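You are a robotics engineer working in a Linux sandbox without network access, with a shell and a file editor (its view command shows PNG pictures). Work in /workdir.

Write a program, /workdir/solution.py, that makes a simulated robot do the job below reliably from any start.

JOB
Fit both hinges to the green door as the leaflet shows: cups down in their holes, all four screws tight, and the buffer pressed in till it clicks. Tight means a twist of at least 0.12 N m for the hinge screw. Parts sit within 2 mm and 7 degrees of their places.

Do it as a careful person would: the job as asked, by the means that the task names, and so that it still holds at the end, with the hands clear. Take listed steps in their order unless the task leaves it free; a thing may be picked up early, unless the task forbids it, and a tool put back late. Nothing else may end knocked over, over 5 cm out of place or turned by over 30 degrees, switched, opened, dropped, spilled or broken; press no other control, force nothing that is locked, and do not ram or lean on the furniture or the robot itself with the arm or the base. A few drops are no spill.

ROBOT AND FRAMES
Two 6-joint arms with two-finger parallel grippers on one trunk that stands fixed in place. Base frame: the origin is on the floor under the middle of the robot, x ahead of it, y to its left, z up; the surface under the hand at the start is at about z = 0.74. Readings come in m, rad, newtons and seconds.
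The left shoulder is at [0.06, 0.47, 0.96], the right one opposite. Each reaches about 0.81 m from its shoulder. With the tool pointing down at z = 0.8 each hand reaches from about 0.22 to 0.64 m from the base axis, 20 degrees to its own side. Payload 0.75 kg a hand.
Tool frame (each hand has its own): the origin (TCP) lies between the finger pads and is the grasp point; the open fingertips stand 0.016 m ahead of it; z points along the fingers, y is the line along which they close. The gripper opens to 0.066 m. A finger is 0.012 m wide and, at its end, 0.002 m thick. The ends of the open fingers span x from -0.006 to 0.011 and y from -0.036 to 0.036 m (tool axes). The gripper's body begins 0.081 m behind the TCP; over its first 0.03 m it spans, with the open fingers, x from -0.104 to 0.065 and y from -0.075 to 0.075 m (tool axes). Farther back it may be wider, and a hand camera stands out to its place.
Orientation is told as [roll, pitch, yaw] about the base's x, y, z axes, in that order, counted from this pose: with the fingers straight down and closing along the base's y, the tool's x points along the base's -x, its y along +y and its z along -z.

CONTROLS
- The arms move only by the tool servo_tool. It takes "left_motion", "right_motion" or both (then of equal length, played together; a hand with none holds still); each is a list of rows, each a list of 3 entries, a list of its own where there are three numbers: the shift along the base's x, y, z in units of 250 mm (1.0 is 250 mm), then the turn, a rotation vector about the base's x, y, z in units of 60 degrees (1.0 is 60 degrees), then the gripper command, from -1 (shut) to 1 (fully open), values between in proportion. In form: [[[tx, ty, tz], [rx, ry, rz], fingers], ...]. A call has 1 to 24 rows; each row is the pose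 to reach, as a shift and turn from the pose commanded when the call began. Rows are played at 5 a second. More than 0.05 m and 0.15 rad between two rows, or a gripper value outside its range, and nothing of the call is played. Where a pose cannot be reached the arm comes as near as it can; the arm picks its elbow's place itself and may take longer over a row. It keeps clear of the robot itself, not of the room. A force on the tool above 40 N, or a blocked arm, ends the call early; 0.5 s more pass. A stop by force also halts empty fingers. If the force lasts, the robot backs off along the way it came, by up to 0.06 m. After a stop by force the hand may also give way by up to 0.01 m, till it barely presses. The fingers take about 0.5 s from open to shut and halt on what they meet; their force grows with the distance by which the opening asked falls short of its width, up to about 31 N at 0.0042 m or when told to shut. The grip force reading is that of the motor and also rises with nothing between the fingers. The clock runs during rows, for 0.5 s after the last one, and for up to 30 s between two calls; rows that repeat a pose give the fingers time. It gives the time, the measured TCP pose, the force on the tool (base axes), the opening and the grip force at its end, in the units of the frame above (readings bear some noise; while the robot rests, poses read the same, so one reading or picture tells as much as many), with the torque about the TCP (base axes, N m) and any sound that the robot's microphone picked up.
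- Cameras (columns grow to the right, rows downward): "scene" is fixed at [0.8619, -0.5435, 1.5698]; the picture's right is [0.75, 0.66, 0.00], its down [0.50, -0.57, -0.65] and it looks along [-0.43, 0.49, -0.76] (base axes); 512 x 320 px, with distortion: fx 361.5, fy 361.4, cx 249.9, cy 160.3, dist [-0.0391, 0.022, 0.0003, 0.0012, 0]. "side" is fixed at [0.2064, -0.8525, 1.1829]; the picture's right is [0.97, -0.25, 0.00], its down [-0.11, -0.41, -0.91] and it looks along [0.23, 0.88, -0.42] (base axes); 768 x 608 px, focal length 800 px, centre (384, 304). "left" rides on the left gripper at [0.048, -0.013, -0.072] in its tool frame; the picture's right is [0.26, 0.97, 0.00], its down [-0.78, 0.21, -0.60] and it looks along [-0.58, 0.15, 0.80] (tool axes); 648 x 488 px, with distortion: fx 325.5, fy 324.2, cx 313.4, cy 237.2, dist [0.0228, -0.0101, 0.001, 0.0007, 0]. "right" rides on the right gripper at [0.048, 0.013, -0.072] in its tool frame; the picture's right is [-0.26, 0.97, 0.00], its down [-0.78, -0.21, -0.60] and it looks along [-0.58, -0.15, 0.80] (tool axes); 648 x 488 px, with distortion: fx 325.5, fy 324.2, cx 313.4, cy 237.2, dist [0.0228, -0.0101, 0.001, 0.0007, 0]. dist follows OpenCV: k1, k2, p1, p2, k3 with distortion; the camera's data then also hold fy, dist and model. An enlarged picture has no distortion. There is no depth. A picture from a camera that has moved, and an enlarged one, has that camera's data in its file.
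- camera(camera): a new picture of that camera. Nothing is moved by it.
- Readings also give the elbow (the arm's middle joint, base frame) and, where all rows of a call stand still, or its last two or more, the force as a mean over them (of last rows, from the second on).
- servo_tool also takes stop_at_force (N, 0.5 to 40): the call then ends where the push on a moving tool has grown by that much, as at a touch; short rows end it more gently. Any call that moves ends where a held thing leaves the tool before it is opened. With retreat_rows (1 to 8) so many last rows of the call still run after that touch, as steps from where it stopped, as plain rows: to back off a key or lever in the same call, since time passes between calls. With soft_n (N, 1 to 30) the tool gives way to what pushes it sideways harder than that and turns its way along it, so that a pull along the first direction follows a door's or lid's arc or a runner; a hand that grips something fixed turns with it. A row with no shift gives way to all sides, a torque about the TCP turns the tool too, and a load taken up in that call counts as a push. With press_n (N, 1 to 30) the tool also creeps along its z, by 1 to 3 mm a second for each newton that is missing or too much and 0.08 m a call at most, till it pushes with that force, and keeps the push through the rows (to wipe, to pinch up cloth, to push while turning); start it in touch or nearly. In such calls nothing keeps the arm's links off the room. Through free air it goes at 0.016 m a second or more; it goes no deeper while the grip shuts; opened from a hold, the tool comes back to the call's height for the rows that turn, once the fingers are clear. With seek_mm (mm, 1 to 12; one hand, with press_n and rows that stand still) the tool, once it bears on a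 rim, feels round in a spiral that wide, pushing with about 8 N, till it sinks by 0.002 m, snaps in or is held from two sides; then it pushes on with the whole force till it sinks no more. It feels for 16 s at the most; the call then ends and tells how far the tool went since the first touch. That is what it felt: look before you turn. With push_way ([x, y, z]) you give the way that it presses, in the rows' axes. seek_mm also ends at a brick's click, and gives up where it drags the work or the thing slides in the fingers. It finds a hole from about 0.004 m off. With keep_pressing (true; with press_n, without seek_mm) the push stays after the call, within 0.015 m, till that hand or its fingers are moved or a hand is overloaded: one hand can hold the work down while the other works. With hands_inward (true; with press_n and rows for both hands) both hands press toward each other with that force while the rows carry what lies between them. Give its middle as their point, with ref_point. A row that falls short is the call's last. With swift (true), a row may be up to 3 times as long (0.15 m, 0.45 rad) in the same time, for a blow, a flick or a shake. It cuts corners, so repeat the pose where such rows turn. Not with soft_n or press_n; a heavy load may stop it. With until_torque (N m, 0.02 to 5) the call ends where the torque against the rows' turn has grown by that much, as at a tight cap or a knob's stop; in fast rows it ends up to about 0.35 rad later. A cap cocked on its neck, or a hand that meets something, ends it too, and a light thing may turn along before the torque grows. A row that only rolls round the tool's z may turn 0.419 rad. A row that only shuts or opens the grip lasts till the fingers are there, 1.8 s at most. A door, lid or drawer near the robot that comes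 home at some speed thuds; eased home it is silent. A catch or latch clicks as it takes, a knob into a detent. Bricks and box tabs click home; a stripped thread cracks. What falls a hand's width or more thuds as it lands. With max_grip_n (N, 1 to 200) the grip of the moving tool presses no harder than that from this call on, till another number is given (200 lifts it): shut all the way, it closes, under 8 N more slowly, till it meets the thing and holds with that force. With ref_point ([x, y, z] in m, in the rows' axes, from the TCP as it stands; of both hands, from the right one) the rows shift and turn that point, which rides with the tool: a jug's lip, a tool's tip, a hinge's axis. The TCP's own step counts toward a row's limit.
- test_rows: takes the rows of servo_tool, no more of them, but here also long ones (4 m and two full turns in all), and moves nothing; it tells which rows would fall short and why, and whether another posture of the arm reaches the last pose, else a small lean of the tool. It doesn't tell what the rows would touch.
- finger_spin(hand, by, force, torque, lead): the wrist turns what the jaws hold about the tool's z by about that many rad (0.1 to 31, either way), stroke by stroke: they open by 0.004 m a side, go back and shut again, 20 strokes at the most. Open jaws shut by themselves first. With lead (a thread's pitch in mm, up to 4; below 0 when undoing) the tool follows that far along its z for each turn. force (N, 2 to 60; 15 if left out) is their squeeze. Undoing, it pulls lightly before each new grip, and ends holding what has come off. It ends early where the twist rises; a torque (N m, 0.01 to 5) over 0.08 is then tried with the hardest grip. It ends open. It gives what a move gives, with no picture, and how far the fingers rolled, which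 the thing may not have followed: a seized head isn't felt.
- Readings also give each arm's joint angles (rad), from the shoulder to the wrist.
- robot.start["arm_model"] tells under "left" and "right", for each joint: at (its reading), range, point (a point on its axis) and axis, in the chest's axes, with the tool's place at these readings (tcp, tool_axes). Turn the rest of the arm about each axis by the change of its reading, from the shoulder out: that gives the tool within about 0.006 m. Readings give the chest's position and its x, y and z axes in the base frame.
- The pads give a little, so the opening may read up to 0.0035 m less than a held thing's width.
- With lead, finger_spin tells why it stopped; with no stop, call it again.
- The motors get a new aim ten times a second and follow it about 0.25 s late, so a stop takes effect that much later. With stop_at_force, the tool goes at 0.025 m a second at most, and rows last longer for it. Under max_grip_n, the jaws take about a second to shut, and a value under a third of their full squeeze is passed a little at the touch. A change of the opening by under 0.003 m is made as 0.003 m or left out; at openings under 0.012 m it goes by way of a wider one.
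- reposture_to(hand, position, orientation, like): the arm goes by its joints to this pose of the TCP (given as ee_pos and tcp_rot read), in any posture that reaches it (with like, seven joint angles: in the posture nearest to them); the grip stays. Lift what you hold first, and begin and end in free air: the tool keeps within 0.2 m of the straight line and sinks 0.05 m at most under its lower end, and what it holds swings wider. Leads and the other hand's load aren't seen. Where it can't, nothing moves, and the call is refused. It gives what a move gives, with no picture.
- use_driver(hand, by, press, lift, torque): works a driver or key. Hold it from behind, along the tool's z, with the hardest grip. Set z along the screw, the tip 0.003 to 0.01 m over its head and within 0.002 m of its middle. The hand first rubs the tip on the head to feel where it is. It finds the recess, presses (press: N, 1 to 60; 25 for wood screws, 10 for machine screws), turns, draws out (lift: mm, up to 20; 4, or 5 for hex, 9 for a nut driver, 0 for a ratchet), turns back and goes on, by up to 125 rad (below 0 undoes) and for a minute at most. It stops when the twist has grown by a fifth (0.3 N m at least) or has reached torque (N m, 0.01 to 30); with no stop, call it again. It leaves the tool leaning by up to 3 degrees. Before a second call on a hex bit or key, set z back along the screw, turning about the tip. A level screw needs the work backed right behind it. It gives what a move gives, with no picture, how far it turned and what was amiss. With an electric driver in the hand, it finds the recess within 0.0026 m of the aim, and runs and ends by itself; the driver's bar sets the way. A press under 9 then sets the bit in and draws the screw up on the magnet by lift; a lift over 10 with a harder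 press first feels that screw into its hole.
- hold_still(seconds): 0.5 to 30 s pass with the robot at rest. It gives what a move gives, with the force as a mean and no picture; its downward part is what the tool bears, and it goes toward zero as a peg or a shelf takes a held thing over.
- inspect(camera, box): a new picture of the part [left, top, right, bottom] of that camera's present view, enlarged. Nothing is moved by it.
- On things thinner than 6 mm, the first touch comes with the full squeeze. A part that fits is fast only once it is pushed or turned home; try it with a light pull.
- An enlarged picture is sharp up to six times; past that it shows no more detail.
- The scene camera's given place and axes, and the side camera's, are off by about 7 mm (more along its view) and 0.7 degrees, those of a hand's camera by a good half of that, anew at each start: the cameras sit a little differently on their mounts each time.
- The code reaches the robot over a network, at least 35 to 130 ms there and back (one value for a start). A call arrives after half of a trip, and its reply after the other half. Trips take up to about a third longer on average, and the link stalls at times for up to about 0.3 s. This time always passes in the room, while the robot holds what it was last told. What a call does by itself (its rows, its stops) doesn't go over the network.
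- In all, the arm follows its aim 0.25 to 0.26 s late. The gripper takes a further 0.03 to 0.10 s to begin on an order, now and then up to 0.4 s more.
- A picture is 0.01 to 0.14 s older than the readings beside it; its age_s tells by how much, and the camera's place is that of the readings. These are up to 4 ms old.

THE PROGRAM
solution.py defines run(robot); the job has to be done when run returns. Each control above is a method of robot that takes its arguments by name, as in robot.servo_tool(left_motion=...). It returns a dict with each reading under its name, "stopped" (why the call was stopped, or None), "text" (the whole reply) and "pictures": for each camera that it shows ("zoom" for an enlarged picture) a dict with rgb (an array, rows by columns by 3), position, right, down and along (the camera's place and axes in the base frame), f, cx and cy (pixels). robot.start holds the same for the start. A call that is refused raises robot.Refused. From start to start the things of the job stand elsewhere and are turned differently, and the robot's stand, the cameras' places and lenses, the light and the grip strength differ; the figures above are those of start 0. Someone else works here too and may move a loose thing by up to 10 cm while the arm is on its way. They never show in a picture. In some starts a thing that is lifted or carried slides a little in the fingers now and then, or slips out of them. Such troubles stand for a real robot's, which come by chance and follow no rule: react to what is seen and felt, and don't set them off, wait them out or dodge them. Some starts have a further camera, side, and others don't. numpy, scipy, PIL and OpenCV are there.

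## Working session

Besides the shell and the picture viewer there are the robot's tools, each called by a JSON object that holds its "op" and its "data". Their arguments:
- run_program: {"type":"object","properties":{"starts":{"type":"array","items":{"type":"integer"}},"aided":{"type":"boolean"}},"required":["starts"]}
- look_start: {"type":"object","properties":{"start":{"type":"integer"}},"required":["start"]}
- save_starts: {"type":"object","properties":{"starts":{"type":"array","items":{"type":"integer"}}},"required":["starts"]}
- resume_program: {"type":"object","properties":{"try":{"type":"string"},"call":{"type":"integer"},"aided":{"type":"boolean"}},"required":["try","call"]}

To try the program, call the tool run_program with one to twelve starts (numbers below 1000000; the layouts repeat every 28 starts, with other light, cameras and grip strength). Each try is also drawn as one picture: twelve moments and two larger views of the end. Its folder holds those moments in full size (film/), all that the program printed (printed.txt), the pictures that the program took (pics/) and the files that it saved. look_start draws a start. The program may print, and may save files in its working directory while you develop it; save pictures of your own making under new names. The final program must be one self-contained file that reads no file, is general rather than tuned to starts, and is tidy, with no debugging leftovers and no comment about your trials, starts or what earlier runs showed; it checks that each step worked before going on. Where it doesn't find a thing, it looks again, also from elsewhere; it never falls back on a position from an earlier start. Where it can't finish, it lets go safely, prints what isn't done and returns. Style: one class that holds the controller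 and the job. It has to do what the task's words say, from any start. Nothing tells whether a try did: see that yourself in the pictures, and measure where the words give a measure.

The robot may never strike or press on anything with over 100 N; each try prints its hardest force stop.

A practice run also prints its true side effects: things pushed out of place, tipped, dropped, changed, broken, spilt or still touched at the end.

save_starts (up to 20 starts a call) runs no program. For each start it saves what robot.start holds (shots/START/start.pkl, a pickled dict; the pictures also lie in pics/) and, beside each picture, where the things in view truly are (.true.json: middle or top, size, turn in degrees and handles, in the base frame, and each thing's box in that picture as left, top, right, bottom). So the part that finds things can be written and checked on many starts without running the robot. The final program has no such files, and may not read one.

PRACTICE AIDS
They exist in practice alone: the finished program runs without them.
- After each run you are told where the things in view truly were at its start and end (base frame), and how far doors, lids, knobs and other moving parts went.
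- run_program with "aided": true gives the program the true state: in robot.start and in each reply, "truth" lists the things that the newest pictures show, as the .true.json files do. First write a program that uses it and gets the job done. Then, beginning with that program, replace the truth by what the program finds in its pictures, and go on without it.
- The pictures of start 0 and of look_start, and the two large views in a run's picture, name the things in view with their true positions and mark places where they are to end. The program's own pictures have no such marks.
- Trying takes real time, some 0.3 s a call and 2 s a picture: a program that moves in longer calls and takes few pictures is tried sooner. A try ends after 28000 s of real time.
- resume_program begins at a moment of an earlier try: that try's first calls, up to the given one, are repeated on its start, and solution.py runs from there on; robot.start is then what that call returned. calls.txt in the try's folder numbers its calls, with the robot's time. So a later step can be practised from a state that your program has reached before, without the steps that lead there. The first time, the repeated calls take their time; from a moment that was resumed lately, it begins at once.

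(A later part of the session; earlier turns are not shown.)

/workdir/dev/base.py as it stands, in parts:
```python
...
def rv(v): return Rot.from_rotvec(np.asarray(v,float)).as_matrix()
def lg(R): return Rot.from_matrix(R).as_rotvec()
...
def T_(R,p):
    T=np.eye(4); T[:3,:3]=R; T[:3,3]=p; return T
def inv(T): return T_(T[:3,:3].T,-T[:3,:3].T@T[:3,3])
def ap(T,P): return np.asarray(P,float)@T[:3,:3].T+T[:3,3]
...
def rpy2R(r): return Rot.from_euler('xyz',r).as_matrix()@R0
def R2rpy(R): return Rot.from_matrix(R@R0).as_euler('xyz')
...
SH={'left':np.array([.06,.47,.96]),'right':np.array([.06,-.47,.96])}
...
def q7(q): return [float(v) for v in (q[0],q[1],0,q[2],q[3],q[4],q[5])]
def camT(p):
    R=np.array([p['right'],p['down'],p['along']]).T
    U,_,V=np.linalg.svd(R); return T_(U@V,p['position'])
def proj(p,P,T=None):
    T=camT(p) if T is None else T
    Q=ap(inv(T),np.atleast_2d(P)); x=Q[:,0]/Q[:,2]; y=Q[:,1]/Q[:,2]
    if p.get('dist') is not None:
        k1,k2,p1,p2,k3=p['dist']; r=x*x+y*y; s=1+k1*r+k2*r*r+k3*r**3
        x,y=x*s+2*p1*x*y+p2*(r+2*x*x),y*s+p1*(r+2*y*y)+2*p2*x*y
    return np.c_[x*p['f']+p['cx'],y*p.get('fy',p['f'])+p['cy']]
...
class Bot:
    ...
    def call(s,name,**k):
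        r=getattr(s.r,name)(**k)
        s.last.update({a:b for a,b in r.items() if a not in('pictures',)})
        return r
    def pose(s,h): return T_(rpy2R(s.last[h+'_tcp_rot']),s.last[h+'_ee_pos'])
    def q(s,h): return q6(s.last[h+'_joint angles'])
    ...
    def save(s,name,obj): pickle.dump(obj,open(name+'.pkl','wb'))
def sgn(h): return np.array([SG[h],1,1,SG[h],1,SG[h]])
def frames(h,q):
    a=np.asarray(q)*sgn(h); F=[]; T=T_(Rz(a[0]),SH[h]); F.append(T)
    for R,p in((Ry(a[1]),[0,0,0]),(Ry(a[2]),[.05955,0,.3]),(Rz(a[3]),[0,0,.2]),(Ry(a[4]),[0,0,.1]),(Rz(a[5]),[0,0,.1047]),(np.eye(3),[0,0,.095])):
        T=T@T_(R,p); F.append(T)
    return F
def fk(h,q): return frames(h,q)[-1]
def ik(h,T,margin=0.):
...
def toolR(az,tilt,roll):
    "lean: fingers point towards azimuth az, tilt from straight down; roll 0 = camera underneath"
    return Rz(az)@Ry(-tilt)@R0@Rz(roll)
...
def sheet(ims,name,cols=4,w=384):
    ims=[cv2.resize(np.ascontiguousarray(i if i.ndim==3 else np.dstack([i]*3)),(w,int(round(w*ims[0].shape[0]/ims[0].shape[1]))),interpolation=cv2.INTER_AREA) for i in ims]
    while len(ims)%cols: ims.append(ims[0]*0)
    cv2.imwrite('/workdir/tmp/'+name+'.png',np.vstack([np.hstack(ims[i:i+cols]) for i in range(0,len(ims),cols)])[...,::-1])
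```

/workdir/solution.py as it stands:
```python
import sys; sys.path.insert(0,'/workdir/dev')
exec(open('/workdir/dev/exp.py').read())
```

View /workdir/tmp/a.png

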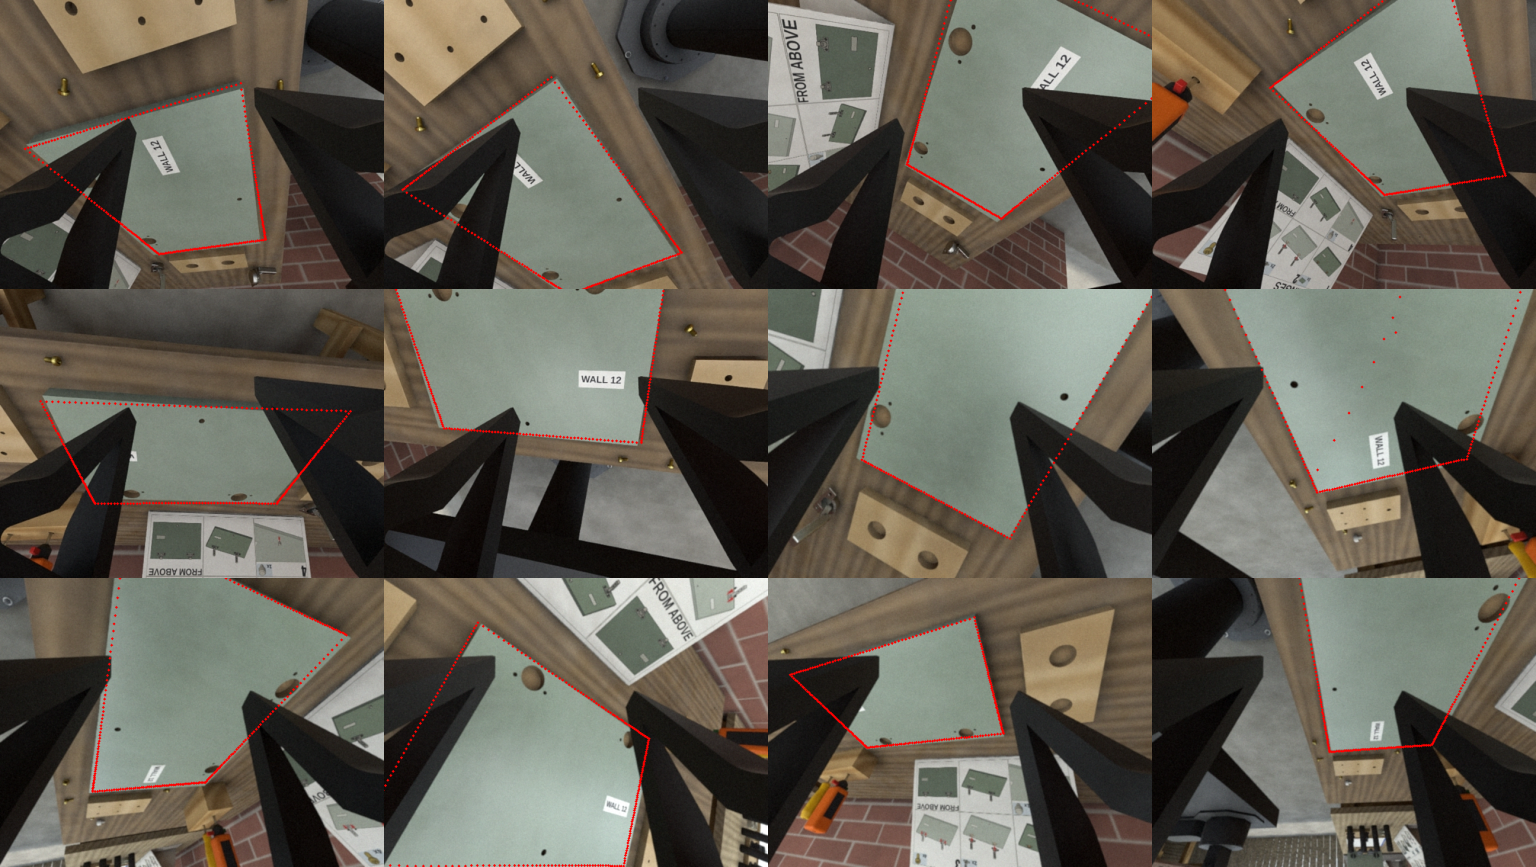

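```bash
cd /workdir/dev; cat > door1.py <<'E'
from base import *
from scipy.ndimage import map_coordinates, gaussian_filter
from scipy.optimize import least_squares
def green(rgb):
    f=cv2.GaussianBlur(rgb.astype(np.float32),(0,0),.8); return (f[...,1]-f[...,0]), f.mean(2)
def door_edges(campos,holes=None):
    "points, outward normals (door frame, top z=0, x to the hinge edge)"
    P=[];N=[]
    for ax,h,l in((0,.13,.1985),(1,.1985,.13)):
        for s in(1,-1):
            z=-.018 if s*campos[ax]>h else 0
            t=np.linspace(-l+.004,l-.004,int(l*600)); p=np.zeros((len(t),3)); p[:,ax]=s*h; p[:,1-ax]=t; p[:,2]=z
            n=np.zeros_like(p); n[:,ax]=s
            if z<0: 
                p2=p.copy(); p2[:,2]=0
            P.append(p);N.append(n)
    if holes is not None:
        for x,y,r in holes:
            a=np.linspace(0,2*np.pi,60 if r>.01 else 16,endpoint=False); u=np.c_[np.cos(a),np.sin(a),0*a]
            P.append(u*r+[x,y,0]);N.append(-u)
    return np.vstack(P),np.vstack(N)
def fit(p,T,holes=None,ws=(30,15,6,3,2)):
    g,v=green(p['rgb']); H,W=g.shape; T0=T.copy(); gn=g/(v+10)
    for w in ws:
        P,N=door_edges(T[:3,3],holes if w<10 else None); ok=ap(inv(T),P)[:,2]>.04; Q=ap(inv(T),P); ok&=(np.abs(Q[:,:2])<1.2*Q[:,2:]).all(1); P=P[ok];N=N[ok]
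        t=np.cross([0,0,1],N); u=proj(p,P,T); d=proj(p,P+t*1e-4,T)-u; n=np.c_[d[:,1],-d[:,0]]; n/=np.linalg.norm(n,axis=1)[:,None]
        inner=proj(p,P*[1,1,0]-N*1e-3,T)-u; n*=-np.sign((inner*n).sum(1))[:,None]
        s=np.arange(-w-2,w+2.01,.5); S=u[:,None]+s[None,:,None]*n[:,None]
        G=map_coordinates(g,[S[...,1],S[...,0]],order=1,cval=np.nan); V=map_coordinates(v,[S[...,1],S[...,0]],order=1,cval=np.nan)
        dG=np.nan_to_num(G[:,:-4]-G[:,4:]); k=dG[:,1:-1].argmax(1)+1; i=np.arange(len(k)); a,b,c=dG[i,k-1],dG[i,k],dG[i,k+1]
        off=s[k+2]+.5*.5*(a-c)/np.minimum(a-2*b+c,-1e-6)
        vo=V[i,np.minimum(k+7,len(s)-1)]
        ok=(b>5)&(np.nan_to_num(vo)>38)&(abs(off)<w)
        P,u,n,off=P[ok],u[ok],n[ok],off[ok]; e=u+n*off[:,None]
        def res(x):
            return np.r_[((proj(p,P,T0@T_(rv(x[:3]),x[3:]))-e)*n).sum(1),x[:3]/.05,x[3:]/.015]
        X=inv(T0)@T; r=least_squares(res,np.r_[lg(X[:3,:3]),X[:3,3]],loss='cauchy',f_scale=max(w/6,.4),x_scale=[.01]*3+[.003]*3)
        T=T0@T_(rv(r.x[:3]),r.x[3:])
    cov=np.linalg.inv(r.jac.T@r.jac)*.25
    return T,np.median(abs(r.fun[:-6])),len(P),np.sqrt(np.diag(cov))
if __name__=='__main__':
    ims=[]
    for run in('006_start0','006_start9'):
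      c,R=pickle.load(open(f'../runs/{run}/recs.pkl','rb')); W=T_(np.eye(3),c+[0,0,.009]); acc=[]
      for r in R:
        p=r['pic']; T0=inv(W)@camT(p); T,m,n,sd=fit(p,T0)
        if sd[3:].max()<.0006 and m<.4:
            xs,ys=np.meshgrid(np.arange(.135,-.135,-.0004),np.arange(.205,-.205,-.0004),indexing='ij'); P=np.c_[xs.ravel(),ys.ravel(),0*xs.ravel()]
            u=proj(p,P,T).reshape(*xs.shape,2).astype('f4'); im=cv2.remap(p['rgb'],u[...,0],u[...,1],cv2.INTER_CUBIC).astype('f4'); im[im.mean(2)<1]=np.nan
            im[cv2.morphologyEx((np.nan_to_num(im).mean(2)<45).astype('u1'),cv2.MORPH_OPEN,np.ones((25,25)))>0]=np.nan
            acc.append(im)
      print(len(acc)); ims.append(np.nan_to_num(np.nanmedian(acc,0)).clip(0,255).astype('u1'))
    cv2.imwrite('../tmp/a.png',ims[0][...,::-1]); np.save('../tmp/doorims.npy',ims)
E
python3 door1.py 2>/dev/null; python3 -c "
import numpy as np,cv2
for im in np.load('../tmp/doorims.npy'):
    f=im.astype('f4'); g=f[...,1]-f[...,0]; v=f.mean(2); m=((g<np.median(g)*.2)|(v<np.median(v)*.68)).astype('u1')
    n,l,s,c=cv2.connectedComponentsWithStats(m)
    for i in range(1,n):
        if 40<s[i,4]<9000: print(round(135-c[i,1]*.4,1),round(205-c[i,0]*.4,1),round(2*np.sqrt(s[i,4]/np.pi)*.4,1),end=' | ')
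    print()
"
```

```text
11
15
106.8 114.8 35.1 | 106.9 -114.7 34.6 | 97.7 90.8 5.1 | 97.6 138.9 5.1 | 97.4 -90.8 4.9 | 97.4 -138.7 4.6 | -10.2 -163.5 3.5 | -20.0 -125.8 36.4 | -19.2 -160.7 3.0 | -20.7 -164.1 3.3 | -29.2 -162.6 3.3 | -29.3 -151.5 3.6 | -105.0 -0.1 7.9 | 
107.0 114.7 35.4 | 107.1 -114.7 35.6 | 97.7 138.7 5.3 | 97.7 -90.8 5.3 | 97.7 -138.9 5.3 | 97.6 90.8 4.8 | -19.3 -130.1 39.7 | -105.0 -0.0 8.0 | 
```

View /workdir/tmp/a.png

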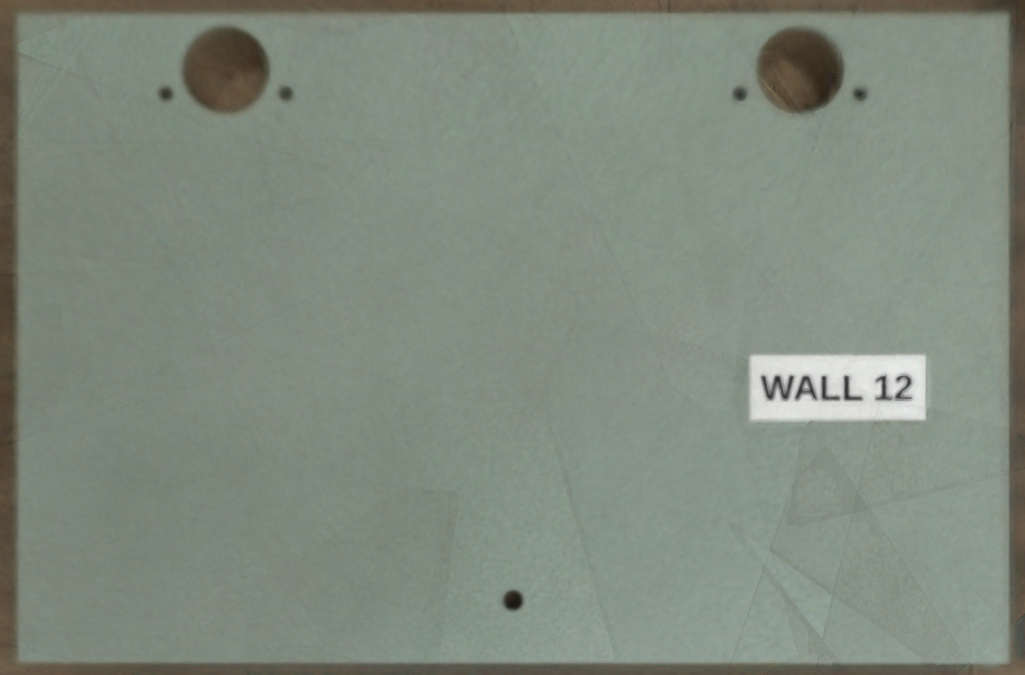

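```bash
cd /workdir/dev; cat > kin1.py <<'E'
from door1 import *
np.set_printoptions(linewidth=200,suppress=True,precision=2)
HOLES=[(.107,s*.1148,.0177) for s in(1,-1)]+[(.0976,s*.1148+k*.024,.0026) for s in(1,-1) for k in(1,-1)]+[(-.105,0,.004)]
if __name__=='__main__':
  out=[]
  for run in('006_start0','006_start9'):
    c,R=pickle.load(open(f'../runs/{run}/recs.pkl','rb')); W=T_(np.eye(3),c+[0,0,.009])
    for r in R:
        p=r['pic']; h=r['h']; T0=inv(W)@camT(p); T,m,n,sd=fit(p,T0,HOLES,(40,25,15,6,3,2)); T=W@T
        L=r['last']; E=T_(rpy2R(L[h+'_tcp_rot']),L[h+'_ee_pos']); Tc=inv(E)@camT(p); q=q6(L[h+'_joint angles'])
        Et=T@inv(Tc); X=inv(E)@Et
        out.append(dict(run=run,h=h,T=T,E=E,Tc=Tc,q=q,sd=sd,m=m))
        if run=='006_start0': print(h[0],q,'| mm',(Et-E)[:3,3]*1e3,'deg(tool)',lg(X[:3,:3])/D,'| %.2f %.1f'%(m,sd[3:].max()*1e3))
  pickle.dump(out,open('../tmp/kin.pkl','wb')); print(np.round(out[0]['Tc'],4).tolist(),np.round(out[20]['Tc'],4).tolist())
E
python3 kin1.py
```

```text
r [ 0.48  0.47  1.58  0.09  1.03 -1.07] | mm [ 2.56 -3.31  2.12] deg(tool) [ 0.41  0.65 -2.22] | 0.24 0.2
r [ 0.67  0.49  1.46 -0.    1.32 -0.54] | mm [ 1.79 -3.92  2.92] deg(tool) [ 0.94  0.5  -2.04] | 0.35 0.4
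r [ 0.58  0.76  0.78 -0.07  1.23 -1.59] | mm [ 1.55 -0.53  3.5 ] deg(tool) [ 0.11  0.93 -2.14] | 0.26 0.6
r [ 0.58  0.39  1.41 -0.09  1.08 -0.58] | mm [ 0.86 -3.53  2.19] deg(tool) [ 0.73  0.27 -2.28] | 0.26 0.6
r [ 1.03  0.57  1.29 -0.07  1.19  0.73] | mm [-2.24 -2.48  1.33] deg(tool) [ 0.78 -0.66 -2.07] | 0.29 0.6
r [ 0.58  0.72  0.75  0.07  1.38 -2.77] | mm [-0.04  2.38  1.78] deg(tool) [-0.81  0.57 -1.99] | 0.23 0.4
r [ 0.58  0.92  0.76  0.1   1.28 -1.85] | mm [ 2.91 -0.07  2.28] deg(tool) [-0.19  1.01 -2.11] | 0.18 0.2
r [ 0.69  0.44  1.72 -0.05  0.83 -0.02] | mm [-0.11 -4.17  1.14] deg(tool) [ 0.78 -0.25 -2.56] | 0.32 0.8
r [ 0.57  1.11  0.42 -0.11  1.38 -1.94] | mm [2.25 0.69 3.58] deg(tool) [-0.28  1.03 -1.98] | 0.22 0.4
r [0.68 0.64 1.07 0.19 1.26 1.35] | mm [-5.13 -1.14 -0.27] deg(tool) [-0.12 -1.19 -2.21] | 0.27 0.9
r [0.94 0.45 1.43 0.06 0.96 0.19] | mm [-0.99 -4.51  0.66] deg(tool) [ 0.78 -0.17 -2.34] | 0.28 0.4
r [0.91 0.35 1.6  0.02 1.   0.87] | mm [-2.76 -2.45  0.55] deg(tool) [ 0.53 -0.81 -2.27] | 0.26 0.6
r [ 0.66  1.    0.43  0.05  1.62 -0.17] | mm [-1.32 -4.24  0.69] deg(tool) [ 1.16 -0.18 -1.83] | 0.23 0.8
r [ 0.88  0.56  1.24 -0.02  1.3  -0.06] | mm [ 0.69 -4.    1.47] deg(tool) [ 0.99  0.01 -2.03] | 0.21 0.4
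r [ 0.88  0.56  1.24 -0.02  1.3  -0.06] | mm [ 0.72 -3.79  1.76] deg(tool) [ 0.97  0.07 -2.03] | 0.20 0.4
r [0.81 0.5  1.53 0.73 0.51 1.86] | mm [-5.81  2.04  0.73] deg(tool) [-0.4  -0.56 -2.73] | 0.27 0.4
r [ 1.03  0.42  1.91 -1.38  0.51 -2.22] | mm [-4.73  5.58  1.38] deg(tool) [-0.53  0.33 -2.7 ] | 0.25 0.5
r [1.06 0.7  0.8  0.02 1.7  1.04] | mm [-2.36 -0.79  2.07] deg(tool) [ 0.62 -0.86 -1.62] | 0.24 1.2
l [ 0.77  0.74  0.96 -0.07  0.93  2.41] | mm [-0.62  5.26 -8.99] deg(tool) [-0.82 -0.44 -0.33] | 0.30 0.5
l [ 0.82  1.14  0.25 -0.07  1.65 -1.22] | mm [ 2.24 -2.51 -5.08] deg(tool) [ 1.42 -0.85  0.29] | 0.23 0.5
l [ 0.72  0.42  1.65 -0.16  0.77 -0.66] | mm [ 6.9  -0.22 -3.78] deg(tool) [ 1.32  0.09 -0.56] | 0.31 0.3
l [ 0.66  0.5   1.55 -0.98  0.4  -1.32] | mm [ 5.03 -1.85 -3.52] deg(tool) [ 1.96 -0.07 -0.51] | 0.30 0.8
l [ 0.61  0.09  1.7   0.1   1.15 -0.  ] | mm [ 7.3   4.58 -3.46] deg(tool) [ 1.37  0.67 -0.11] | 0.35 1.9
l [ 0.6   0.44  1.27  0.14  1.3  -1.32] | mm [ 3.85 -5.23 -3.34] deg(tool) [ 1.38 -0.96 -0.13] | 0.24 0.7
l [ 0.84  0.32  1.82 -1.06  0.48 -1.52] | mm [ 4.93  1.01 -7.42] deg(tool) [ 1.34 -0.51 -0.71] | 0.31 0.5
l [ 0.78  0.85  0.75 -0.07  0.89 -2.55] | mm [-0.79 -1.85 -7.24] deg(tool) [ 0.16 -1.29 -0.37] | 0.26 0.4
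l [ 0.7   0.3   1.58 -0.21  0.74 -1.78] | mm [ 2.41 -3.33 -6.04] deg(tool) [ 0.91 -0.97 -0.57] | 0.22 0.6
l [0.79 0.46 1.49 0.06 0.95 0.63] | mm [ 6.01  5.63 -7.41] deg(tool) [ 0.48  0.59 -0.25] | 0.30 0.6
l [ 0.92  0.11  1.99 -0.24  0.41  1.32] | mm [ 8.72  6.34 -6.38] deg(tool) [-0.6   0.28 -0.69] | 0.32 0.6
l [0.78 0.04 2.11 0.91 0.49 0.38] | mm [ 5.65  0.77 -5.76] deg(tool) [ 0.42  0.65 -0.61] | 0.32 0.6
l [ 0.83  1.1   0.24 -0.09  1.39 -2.76] | mm [-3.55  1.06 -8.02] deg(tool) [-0.32 -1.26 -0.02] | 0.18 0.7
l [0.82 0.46 1.34 0.17 1.08 0.6 ] | mm [ 6.18  4.24 -5.51] deg(tool) [ 0.55  0.95 -0.22] | 0.34 0.6
l [ 0.84  0.7   0.83  0.05  1.71 -0.32] | mm [ 3.5   0.01 -5.1 ] deg(tool) [1.31 0.21 0.3 ] | 0.32 0.5
l [ 0.56  0.43  1.66 -0.04  0.96 -0.99] | mm [ 4.9   5.97 -7.64] deg(tool) [ 1.29 -1.13 -0.54] | 0.28 0.4
l [ 0.83  0.96  0.67 -0.02  1.57  1.6 ] | mm [ 0.13  9.9  -4.54] deg(tool) [-0.38  0.89  0.29] | 0.25 0.9
l [ 1.08  0.7   0.85 -0.01  1.5   1.1 ] | mm [ 5.32  7.97 -4.01] deg(tool) [0.   1.21 0.25] | 0.39 0.7
[[-0.2555, -0.7765, -0.5761, 0.0479], [0.9668, -0.2046, -0.1529, 0.0129], [0.0009, -0.596, 0.803, -0.072], [0.0, 0.0, 0.0, 1.0]] [[0.2584, -0.7738, -0.5784, 0.0485], [0.966, 0.2077, 0.1537, -0.0133], [0.0012, -0.5984, 0.8012, -0.0728], [0.0, 0.0, 0.0, 1.0]]
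```

```bash
cd /workdir/dev; cat > kin2.py <<'E'
from base import *
from scipy.optimize import least_squares
np.set_printoptions(linewidth=200,suppress=True,precision=2)
O=pickle.load(open('../tmp/kin.pkl','rb'))
TC={}
for h in SH:
    Ts=[]
    for s in range(28):
        d=pickle.load(open(f'/workdir/shots/{s}/start.pkl','rb')); Ts.append(inv(T_(rpy2R(d[h+'_tcp_rot']),d[h+'_ee_pos']))@camT(d['pictures'][h]))
    T=np.mean(Ts,0); U,_,V=np.linalg.svd(T[:3,:3]); T[:3,:3]=U@V; TC[h]=T; print(h,np.round(T[:3,3]*1e3,2),np.round(lg(T[:3,:3]),4).tolist(),np.std(Ts,0).max())
M=[0,.8,.32,.41,.12,.25,.0]; 
def grav(h,q):
    F=frames(h,q); com=[ap(F[1],[.02,0,.2]),ap(F[2],[0,0,.1]),ap(F[3],[0,0,.05]),ap(F[4],[0,0,.05]),ap(F[5],[-.015,0,0.0])]; m=[.8,.32,.41,.12,.6]
    axs=[F[0][:3,2],F[1][:3,1],F[2][:3,1],F[3][:3,2],F[4][:3,1],F[5][:3,2]]
    return np.array([sum(np.cross(c-F[j][:3,3],[0,0,-9.81*mm])@axs[j] for k,(c,mm) in enumerate(zip(com,m)) if k+1>=j) for j in range(6)])*sgn(h)
if __name__=='__main__':
 for run in('006_start0','006_start9'):
  for h in('right','left'):
    S=[o for o in O if o['run']==run and o['h']==h and o['m']<.45 and o['sd'][3:].max()<.0013]
    for o in S:
        o['g']=grav(h,o['q'])
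    for mode in(0,1):
        def res(x):
            r=[]
            for o in S:
                dq=x[:6]+(o['g']*x[12:18] if mode else 0)
                Tp=o['E']@inv(fk(h,o['q']))@fk(h,o['q']+dq)@T_(rv(x[6:9]),x[9:12])@o['Tc']
                Et=o['T']@inv(o['Tc']); Ep=Tp@inv(o['Tc'])
                r.append(np.r_[(Et-Ep)[:3,3]*1e3,lg(Et[:3,:3]@Ep[:3,:3].T)/D*4])
            return np.r_[np.ravel(r),x[:6]/.05,x[6:9]/.01,x[9:12]/.005,x[12:18]/.02]
        r=least_squares(res,np.zeros(18),loss='soft_l1',x_scale=.01); x=r.x; f=r.fun[:-18].reshape(-1,6)
        print(run,h,len(S),'dq',x[:6]/D,'mnt',x[6:9]/D,x[9:12]*1e3,'c',x[12:18]/D,'rms',np.sqrt((f**2).mean(0))/[1,1,1,4,4,4])
    if run=='006_start0' and h=='left':
        for o,ff in zip(S,f): print(o['q'],o['g'],ff/[1,1,1,4,4,4])
E
python3 kin2.py
```

```text
left [ 48.28 -12.77 -72.66] [-0.5439, -0.4187, 1.2643] 0.0009171648250661782
right [ 48.24  12.77 -72.03] [-0.4485, -0.5827, 1.7593] 0.0010007727624153394
006_start0 right 18 dq [ 0.39 -0.12  0.16 -1.12 -0.1  -1.33] mnt [-0.05 -0.05 -0.05] [ 2.61 -2.4  -1.41] c [0. 0. 0. 0. 0. 0.] rms [0.61 0.61 0.58 0.12 0.18 0.11]
006_start0 right 18 dq [ 0.4   0.17 -0.42 -1.12 -0.06 -1.32] mnt [-0.05 -0.05 -0.05] [ 2.72 -2.44 -1.96] c [ 0.   -0.03  0.17  0.17 -0.75 -0.07] rms [0.6  0.65 0.57 0.11 0.16 0.08]
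006_start0 left 17 dq [-0.61  0.2  -0.4   1.12  0.99 -0.79] mnt [ 0.22 -0.21  0.03] [-4.37  4.65  5.37] c [0. 0. 0. 0. 0. 0.] rms [0.59 2.12 1.03 0.2  0.15 0.09]
006_start0 left 17 dq [-0.61  0.32 -0.25  1.12  0.98 -0.79] mnt [ 0.22 -0.21  0.03] [-4.35  4.64  5.2 ] c [-0.   -0.01 -0.05 -0.08  0.1  -0.06] rms [0.59 2.12 1.01 0.21 0.14 0.09]
[ 0.77  0.74  0.96 -0.07  0.93  2.41] [-0.    8.37  3.68  0.1   0.27  0.03] [ 0.26 -0.69 -0.01  0.04  0.03 -0.05]
[ 0.82  1.14  0.25 -0.07  1.65 -1.22] [-0.    9.2   3.48 -0.03  0.1  -0.01] [-0.5  -0.12  0.21  0.11  0.03  0.02]
[ 0.72  0.42  1.65 -0.16  0.77 -0.66] [-0.    6.59  3.29  0.01  0.26 -0.03] [-0.06  0.76  0.43 -0.04  0.06 -0.03]
[ 0.66  0.5   1.55 -0.98  0.4  -1.32] [-0.    7.18  3.52  0.14  0.2  -0.04] [-0.89 -2.31  1.99  0.35  0.21  0.15]
[ 0.6   0.44  1.27  0.14  1.3  -1.32] [-0.    6.9   3.52 -0.17  0.11 -0.01] [ 1.   -0.55  0.17  0.16  0.2   0.06]
[ 0.84  0.32  1.82 -1.06  0.48 -1.52] [-0.    6.08  3.28  0.19  0.08 -0.01] [ 0.46  0.34 -0.16 -0.21  0.05 -0.13]
[ 0.78  0.85  0.75 -0.07  0.89 -2.55] [-0.    8.85  3.79 -0.01  0.35 -0.03] [-0.03 -0.23 -0.44 -0.05  0.11 -0.08]
[ 0.7   0.3   1.58 -0.21  0.74 -1.78] [-0.    6.28  3.6   0.01  0.31 -0.04] [ 0.32  0.27 -0.72 -0.16  0.03 -0.07]
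[0.79 0.46 1.49 0.06 0.95 0.63] [-0.    6.91  3.41  0.02  0.22  0.02] [-0.1   0.37 -1.74 -0.09 -0.31 -0.1 ]
[ 0.92  0.11  1.99 -0.24  0.41  1.32] [-0.    5.06  3.4   0.12  0.4   0.04] [ 0.33 -0.21  0.31 -0.11  0.11 -0.12]
[0.78 0.04 2.11 0.91 0.49 0.38] [-0.    4.55  3.29 -0.15  0.19  0.06] [ 0.25  0.17  0.28  0.06  0.2  -0.1 ]
[ 0.83  1.1   0.24 -0.09  1.39 -2.76] [-0.    9.2   3.54  0.03  0.19 -0.01] [-0.11  0.61 -0.49 -0.08 -0.    0.06]
[0.82 0.46 1.34 0.17 1.08 0.6 ] [-0.    7.08  3.6  -0.04  0.24  0.02] [ 0.15 -0.02  0.22  0.01  0.08 -0.06]
[ 0.84  0.7   0.83  0.05  1.71 -0.32] [-0.    8.    3.45 -0.06  0.02  0.01] [-1.73 -0.54  0.29  0.2  -0.21  0.06]
[ 0.56  0.43  1.66 -0.04  0.96 -0.99] [-0.    6.42  3.09 -0.04  0.11 -0.01] [ 0.24  8.21 -2.53 -0.65 -0.12  0.07]
[ 0.83  0.96  0.67 -0.02  1.57  1.6 ] [-0.    8.74  3.39  0.1  -0.04 -0.01] [ 0.41  0.25  0.18 -0.12 -0.16 -0.07]
[ 1.08  0.7   0.85 -0.01  1.5   1.1 ] [-0.    8.07  3.54  0.09  0.1   0.01] [ 0.1   0.88  1.48  0.02  0.1  -0.11]
006_start9 right 18 dq [-0.52 -0.63  0.91  1.82 -0.92 -2.4 ] mnt [ 0.06 -0.52 -0.07] [-0.12  3.98 -1.64] c [0. 0. 0. 0. 0. 0.] rms [ 9.34  1.5  11.    0.91  1.12  0.49]
006_start9 right 18 dq [-0.52 -0.83 -0.28  1.81 -0.82 -2.4 ] mnt [ 0.06 -0.53 -0.07] [-0.29  3.9  -1.11] c [ 0.    0.02  0.36  0.62 -0.48  0.09] rms [ 9.2   1.55 10.8   0.92  1.16  0.47]
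006_start9 left 16 dq [-1.88 -0.27 -0.16  4.34  1.62 -0.55] mnt [-0.11  0.03  0.02] [ 1.49  4.01 -0.  ] c [0. 0. 0. 0. 0. 0.] rms [1.49 3.37 0.92 0.34 0.23 0.21]
006_start9 left 16 dq [-1.89 -0.4   0.    4.34  1.57 -0.55] mnt [-0.12  0.04  0.02] [1.47 4.04 0.17] c [ 0.    0.01 -0.04 -0.    0.39 -0.18] rms [1.49 3.37 0.9  0.33 0.24 0.2 ]
```

```bash
cd /workdir/dev; sed -i "s/if run=='006_start0' and h=='left':/if run=='006_start9':/" kin2.py; python3 kin2.py | tail -38
```

```text
006_start9 right 18 dq [-0.52 -0.63  0.91  1.82 -0.92 -2.4 ] mnt [ 0.06 -0.52 -0.07] [-0.12  3.98 -1.64] c [0. 0. 0. 0. 0. 0.] rms [ 9.34  1.5  11.    0.91  1.12  0.49]
006_start9 right 18 dq [-0.52 -0.83 -0.28  1.81 -0.82 -2.4 ] mnt [ 0.06 -0.53 -0.07] [-0.29  3.9  -1.11] c [ 0.    0.02  0.36  0.62 -0.48  0.09] rms [ 9.2   1.55 10.8   0.92  1.16  0.47]
[ 0.51  0.41  1.68  0.1   0.98 -1.08] [ 0.    6.32  3.09 -0.11  0.09 -0.  ] [ 0.95 -0.35 -0.81  0.09  0.19  0.05]
[ 0.69  0.45  1.53 -0.    1.29 -0.53] [ 0.    6.59  3.13 -0.04 -0.02  0.01] [ 0.62 -0.27 -0.97  0.05  0.09  0.02]
[ 0.83  0.39  1.37 -0.05  1.49 -0.63] [ 0.    6.54  3.37 -0.02 -0.    0.  ] [-0.78  0.72  0.43 -0.02 -0.15 -0.04]
[ 0.77  0.74  0.91 -0.36  1.11 -3.  ] [0.   8.29 3.59 0.21 0.15 0.03] [-1.81 -0.19 -0.15 -0.02 -0.39 -0.08]
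[ 0.62  0.61  1.05 -0.13  1.13 -1.56] [ 0.    7.83  3.66 -0.01  0.23 -0.03] [-0.45 -0.59  0.02  0.15 -0.16 -0.07]
[ 1.03  0.59  1.26 -0.06  1.24  0.73] [ 0.    7.5   3.4   0.09  0.1  -0.  ] [-0.39  0.62  0.6  -0.06  0.06 -0.08]
[ 0.62  0.58  1.02  0.07  1.28 -2.78] [ 0.    7.58  3.53 -0.08  0.09 -0.01] [-1.04 -0.36 -0.32  0.24 -0.07  0.01]
[ 0.62  0.74  1.04  0.08  1.17 -1.84] [ 0.    8.14  3.47 -0.13  0.11 -0.02] [-0.37  0.45  0.18  0.11 -0.    0.04]
[ 0.5   0.28  1.85  0.14  0.77 -2.17] [ 0.    5.62  3.04 -0.12  0.11 -0.02] [38.87 -6.17 45.78 -3.9   4.88  1.99]
[ 0.63  0.18  1.91 -0.3   0.4  -2.4 ] [ 0.    5.37  3.34  0.03  0.34 -0.02] [-0.04  0.09 -0.38  0.02 -0.05 -0.02]
[0.82 0.78 0.83 0.01 1.6  0.81] [ 0.    8.28  3.45  0.06  0.01 -0.  ] [-0.38 -1.13 -0.44  0.09 -0.03 -0.03]
[ 0.63  0.83  0.95 -0.15  1.14 -1.87] [ 0.    8.48  3.48  0.01  0.12 -0.01] [-0.3   0.   -0.4   0.06 -0.16 -0.03]
[ 0.82  0.32  1.63 -0.01  0.99  0.46] [0.   6.19 3.42 0.04 0.21 0.01] [ 0.51  0.01  0.26 -0.05  0.11 -0.05]
[0.96 0.4  1.5  0.02 0.91 0.21] [0.   6.76 3.54 0.01 0.3  0.01] [ 0.15  0.71  0.2  -0.01 -0.01 -0.03]
[0.93 0.37 1.6  0.02 0.99 0.88] [0.   6.4  3.35 0.06 0.18 0.01] [ 0.06  0.51  0.06 -0.1   0.12  0.  ]
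[ 0.7   0.79  0.85  0.05  1.41 -0.19] [ 0.    8.41  3.58 -0.05  0.15  0.  ] [-2.11 -0.97 -1.2   0.1  -0.51  0.01]
[ 0.9   0.53  1.28 -0.02  1.29 -0.07] [ 0.    7.28  3.46  0.01  0.12 -0.  ] [-0.08 -0.46  0.04  0.11 -0.07  0.06]
[ 0.9   0.53  1.28 -0.02  1.29 -0.07] [ 0.    7.28  3.46  0.01  0.12 -0.  ] [ 0.12 -0.33  0.27  0.1  -0.    0.03]
006_start9 left 16 dq [-1.88 -0.27 -0.16  4.34  1.62 -0.55] mnt [-0.11  0.03  0.02] [ 1.49  4.01 -0.  ] c [0. 0. 0. 0. 0. 0.] rms [1.49 3.37 0.92 0.34 0.23 0.21]
006_start9 left 16 dq [-1.89 -0.4   0.    4.34  1.57 -0.55] mnt [-0.12  0.04  0.02] [1.47 4.04 0.17] c [ 0.    0.01 -0.04 -0.    0.39 -0.18] rms [1.49 3.37 0.9  0.33 0.24 0.2 ]
[ 1.05  0.52  1.16 -0.05  1.54  0.57] [-0.    7.2   3.44  0.08  0.02 -0.01] [ 0.44  0.87 -0.28  0.02 -0.13 -0.08]
[1.05 0.53 1.15 0.04 1.38 0.95] [-0.    7.34  3.53  0.05  0.11  0.01] [ 0.34  0.54  0.56  0.02  0.02 -0.04]
[ 0.73  0.99  0.66  0.03  1.41 -1.46] [-0.    8.92  3.49 -0.11  0.06 -0.01] [-0.96 -0.66 -0.3   0.13  0.14 -0.  ]
[ 0.97  1.06  0.24 -0.01  1.93 -0.5 ] [-0.    8.9   3.33 -0.03  0.02  0.  ] [-0.6  -2.27  0.39  0.39 -0.04  0.17]
[ 0.61  0.27  1.87 -0.12  0.7  -1.32] [-0.    5.63  3.1  -0.03  0.21 -0.03] [ 0.76  8.79 -2.11 -0.73  0.12  0.01]
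[ 0.82  0.52  1.47 -0.09  1.03 -0.69] [-0.    7.06  3.3  -0.    0.15 -0.01] [ 0.24 -0.74  0.03 -0.    0.14 -0.06]
[ 0.96  0.12  1.95 -1.    0.54 -1.24] [-0.    5.11  3.43  0.2   0.13 -0.03] [ 0.13  0.3  -0.7  -0.4   0.07 -0.21]
[ 0.63  0.41  1.23 -0.02  1.47 -0.51] [-0.    6.8   3.52 -0.03  0.09 -0.  ] [ 2.46  2.7  -0.57 -0.19  0.31 -0.1 ]
[ 0.63  0.41  1.23 -0.02  1.47 -0.51] [-0.    6.8   3.52 -0.03  0.09 -0.  ] [ 2.13  2.74 -0.72 -0.19  0.22 -0.11]
[0.83 0.45 1.28 0.13 1.11 0.34] [-0.    7.1   3.68 -0.04  0.28  0.02] [-1.13 -0.68  0.24  0.05  0.03 -0.11]
[ 0.98  0.72  0.97 -0.61  0.95 -2.4 ] [-0.    8.28  3.69  0.28  0.21  0.01] [-1.84  0.13  0.02 -0.33 -0.14 -0.08]
[ 0.86  0.22  2.03  0.77  0.53 -0.28] [-0.    5.29  3.06 -0.16  0.18  0.04] [ 0.48  0.73  0.27 -0.16  0.43 -0.35]
[ 0.94  0.79  1.09 -0.04  1.51  1.47] [-0.    7.98  3.13  0.11 -0.15 -0.02] [ 1.16 -0.65  0.05  0.27 -0.17  0.01]
[ 0.82  0.65  1.16 -0.07  0.81  2.42] [-0.    7.96  3.62  0.1   0.28  0.03] [ 0.1  -0.61 -0.11 -0.18  0.06 -0.12]
[ 0.98 -0.29  2.39 -1.16  0.64 -1.18] [-0.    2.64  3.33  0.27  0.   -0.02] [ 3.48  8.96  2.25 -0.73  0.48 -0.63]
[ 0.56  0.91  0.69 -0.05  1.4  -1.69] [-0.    8.74  3.52 -0.06  0.08 -0.01] [-2.11  0.15  1.1   0.16 -0.46  0.02]
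```

```bash
cd /workdir
cat > dev/exp.py <<'E'
from base import *
def run(robot):
    b=Bot(robot); recs=[]
    for h,T in (('right',T_(toolR(.3,0,0),[.42,-.3,.9])),('right',T_(toolR(.5,.9,1.),[.6,-.15,1.05])),('left',T_(toolR(-.3,0,0),[.35,.4,.95]))):
        q0=[q for q in ik(h,T) if q[4]>0][0]
        r=b.call('reposture_to',hand=h,position=T[:3,3].tolist(),orientation=R2rpy(T[:3,:3]).tolist(),like=q7(q0)); cur=T
        def go(qs,tag):
            nonlocal cur
            X=[fk(h,q) for q in qs]
            rows=[[((x[:3,3]-cur[:3,3])/.25).tolist(),(lg(x[:3,:3]@cur[:3,:3].T)/(60*D)).tolist(),1.] for x in X]
            r=b.call('servo_tool',**{h+'_motion':rows}); cur=X[-1]
            recs.append((h,tag,qs[-1],b.q(h),b.pose(h),r['t'],r[h+'_wrist_force']))
        recs.append((h,'rep',q0,b.q(h),b.pose(h),r['t'],r[h+'_wrist_force']))
        for i in range(3): go([q0],'wait')
        A=np.array([1,.7,.7,2,1.5,2])*np.array([1,1,-1,1,1,1])
        for a in list(np.arange(1,9)*.004)+[.032]*3+list(np.arange(7,-9,-1)*.004)+list(np.arange(-7,1)*.004): go([q0+A*a]*2,'stair')
        go([q0+A*.1]*2,'big'); go([q0]*2,'big'); go([q0]*5,'wait'); go([q0-A*.1]*2,'big'); go([q0]*2,'big'); go([q0]*5,'wait')
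    b.save('recs',recs)
E
```

```text
(no output)
```

{"op": "run_program", "data": {"starts": [0,9]}}

```text
start 0: the program crashed; ended at 39 s after 40 calls; force stops 0; side effects: none; picture: runs/007_start0/film.png
truly, at the start (base frame, m): concealed hinge middle [0.722, 0.323, 0.783], turned 64.0 degrees; concealed hinge middle [0.426, 0.445, 0.763], turned 63.0 degrees; hinge screw middle [0.438, -0.378, 0.744], turned 162.0 degrees; hinge screw middle [0.389, -0.262, 0.744], turned -49.0 degrees; hinge screw middle [0.386, -0.18, 0.744], turned -137.0 degrees; hinge screw middle [0.6, -0.245, 0.744], turned -126.0 degrees; door buffer middle [0.464, -0.42, 0.748], turned 9.0 degrees; screw block middle [0.495, -0.3, 0.749], turned -90.0 degrees; electric cross screwdriver middle [0.733, -0.274, 0.899], turned -83.0 degrees; way bar (green end pushed in: it drives in; red: o middle [0.729, -0.274, 0.848], slid to 0.005 (shut -0.005, open 0.005); cross screwdriver middle [0.745, -0.357, 0.841], turned -83.0 degrees; wall unit door middle [0.555, 0.0, 0.749], turned -90.0 degrees; electric cross screwdriver shaft middle [0.734, -0.274, 0.795], turned to -0.0 degrees (shut 0.0, open 360.0); tool block middle [0.74, -0.316, 0.775], turned -83.0 degrees
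truly, at the end (base frame, m): concealed hinge middle [0.722, 0.323, 0.783], turned 64.0 degrees; concealed hinge middle [0.426, 0.445, 0.763], turned 63.0 degrees; hinge screw middle [0.438, -0.378, 0.744], turned 162.0 degrees; hinge screw middle [0.389, -0.262, 0.744], turned -49.0 degrees; hinge screw middle [0.386, -0.18, 0.744], turned -137.0 degrees; hinge screw middle [0.6, -0.245, 0.744], turned -126.0 degrees; door buffer middle [0.464, -0.42, 0.748], turned 9.0 degrees; screw block middle [0.495, -0.3, 0.749], turned -90.0 degrees; way bar (green end pushed in: it drives in; red: o middle [0.729, -0.274, 0.848], slid to 0.005 (shut -0.005, open 0.005); electric cross screwdriver middle [0.733, -0.274, 0.899], turned -83.0 degrees; electric cross screwdriver shaft middle [0.734, -0.274, 0.795], turned to -0.0 degrees (shut 0.0, open 360.0); cross screwdriver middle [0.745, -0.357, 0.841], turned -83.0 degrees; tool block middle [0.74, -0.316, 0.775], turned -83.0 degrees; wall unit door middle [0.555, 0.0, 0.749], turned -90.0 degrees
truly, parts that move: way bar (green end pushed in: it drives in; red: o slides from -5 (shut) to 5 (open) mm: 5 at the start, 5 to 5 on the way, 5 at the end; electric cross screwdriver shaft turns from 0 (shut) to 360 (open) degrees: -0 at the start, -0 to -0 on the way, -0 at the end
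Traceback (most recent call last):
  File "<string>", line 17, in run
  File "<string>", line 11, in go
  File "/workdir/dev/base.py", line 49, in call
    r=getattr(s.r,name)(**k)
Refused: row 1 steps farther than a row can; nothing moved

start 9: the program crashed; ended at 38 s after 40 calls; force stops 0; side effects: none; picture: runs/007_start9/film.png
truly, at the start (base frame, m): concealed hinge middle [0.367, 0.286, 0.783], turned 100.0 degrees; concealed hinge middle [0.511, 0.436, 0.783], turned 157.0 degrees; hinge screw middle [0.469, -0.432, 0.744], turned 95.0 degrees; hinge screw middle [0.402, -0.437, 0.744], turned -177.0 degrees; hinge screw middle [0.335, -0.115, 0.744], turned 168.0 degrees; hinge screw middle [0.513, -0.386, 0.744], turned -54.0 degrees; door buffer middle [0.421, -0.222, 0.748], turned 171.0 degrees; screw block middle [0.445, -0.3, 0.749], turned -90.0 degrees; electric cross screwdriver middle [0.675, -0.316, 0.899], turned -84.0 degrees; way bar (green end pushed in: it drives in; red: o middle [0.67, -0.316, 0.848], slid to 0.005 (shut -0.005, open 0.005); wall unit door middle [0.505, 0.0, 0.749], turned -90.0 degrees; cross screwdriver middle [0.684, -0.399, 0.841], turned -84.0 degrees; electric cross screwdriver shaft middle [0.676, -0.316, 0.795], turned to -0.0 degrees (shut 0.0, open 360.0); tool block middle [0.68, -0.358, 0.775], turned -84.0 degrees
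truly, at the end (base frame, m): concealed hinge middle [0.367, 0.286, 0.783], turned 100.0 degrees; concealed hinge middle [0.511, 0.436, 0.783], turned 157.0 degrees; hinge screw middle [0.469, -0.432, 0.744], turned 95.0 degrees; hinge screw middle [0.402, -0.437, 0.744], turned -177.0 degrees; hinge screw middle [0.335, -0.115, 0.744], turned 168.0 degrees; hinge screw middle [0.513, -0.386, 0.744], turned -54.0 degrees; door buffer middle [0.421, -0.222, 0.748], turned 171.0 degrees; screw block middle [0.445, -0.3, 0.749], turned -90.0 degrees; way bar (green end pushed in: it drives in; red: o middle [0.67, -0.316, 0.848], slid to 0.005 (shut -0.005, open 0.005); electric cross screwdriver middle [0.675, -0.316, 0.899], turned -84.0 degrees; electric cross screwdriver shaft middle [0.676, -0.316, 0.795], turned to -0.0 degrees (shut 0.0, open 360.0); cross screwdriver middle [0.684, -0.399, 0.841], turned -84.0 degrees; tool block middle [0.68, -0.358, 0.775], turned -84.0 degrees; wall unit door middle [0.505, 0.0, 0.749], turned -90.0 degrees
truly, parts that move: way bar (green end pushed in: it drives in; red: o slides from -5 (shut) to 5 (open) mm: 5 at the start, 5 to 5 on the way, 5 at the end; electric cross screwdriver shaft turns from 0 (shut) to 360 (open) degrees: -0 at the start, -0 to -0 on the way, -0 at the end
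Traceback (most recent call last):
  File "<string>", line 17, in run
  File "<string>", line 11, in go
  File "/workdir/dev/base.py", line 49, in call
    r=getattr(s.r,name)(**k)
Refused: row 1 steps farther than a row can; nothing moved
```

```bash
cd /workdir; python3 - <<'E'
s=open('dev/exp.py').read()
s=s.replace("go([q0+A*.1]*2,'big'); go([q0]*2,'big'); go([q0]*5,'wait'); go([q0-A*.1]*2,'big'); go([q0]*2,'big'); go([q0]*5,'wait')","""
        for sg in (1,-1):
            go([q0+sg*A*f for f in(.03,.06,.09,.09)],'big'); go([q0+sg*A*f for f in(.06,.03,0)],'big'); go([q0],'wait'); go([q0]*5,'wait'); go([q0]*24,'wait')""")
open('dev/exp.py','w').write(s)
E
cat > dev/fr1.py <<'E'
from kin2 import *
import sys
ims=[]
for run in sys.argv[1:]:
    R=pickle.load(open(f'../runs/{run}/recs.pkl','rb')); n=len(R)//3
    for k in range(3):
        S=R[k*n:(k+1)*n]; h=S[0][0]; q0=S[0][2]; im=np.full((260,1500,3),255,'u1')
        E=np.array([s[3]-s[2] for s in S])*1e3
        for j in range(6):
            cv2.line(im,(j*250,130),(j*250+240,130),(200,200,200))
            for i,s in enumerate(S):
                cv2.circle(im,(j*250+i*5,int(130-(s[2][j]-q0[j])*1500)),1,(0,0,255),-1); cv2.circle(im,(j*250+i*5,int(130-(s[3][j]-q0[j])*1500)),2,(255,0,0),-1)
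        ims.append(im); up=E[9:12].mean(0); dn=E[24:31].mean(0)
        print(run,h,'half',abs(up-dn)/2,'mid',(up+dn)/2,'g',grav(h,q0))
        if run==sys.argv[1] and k==0:
            for i in list(range(0,16))+list(range(n-10,n)): print(S[i][1],S[i][5],E[i],S[i][6])
sheet(ims,'a',1,1500)
E
```

```text
(no output)
```

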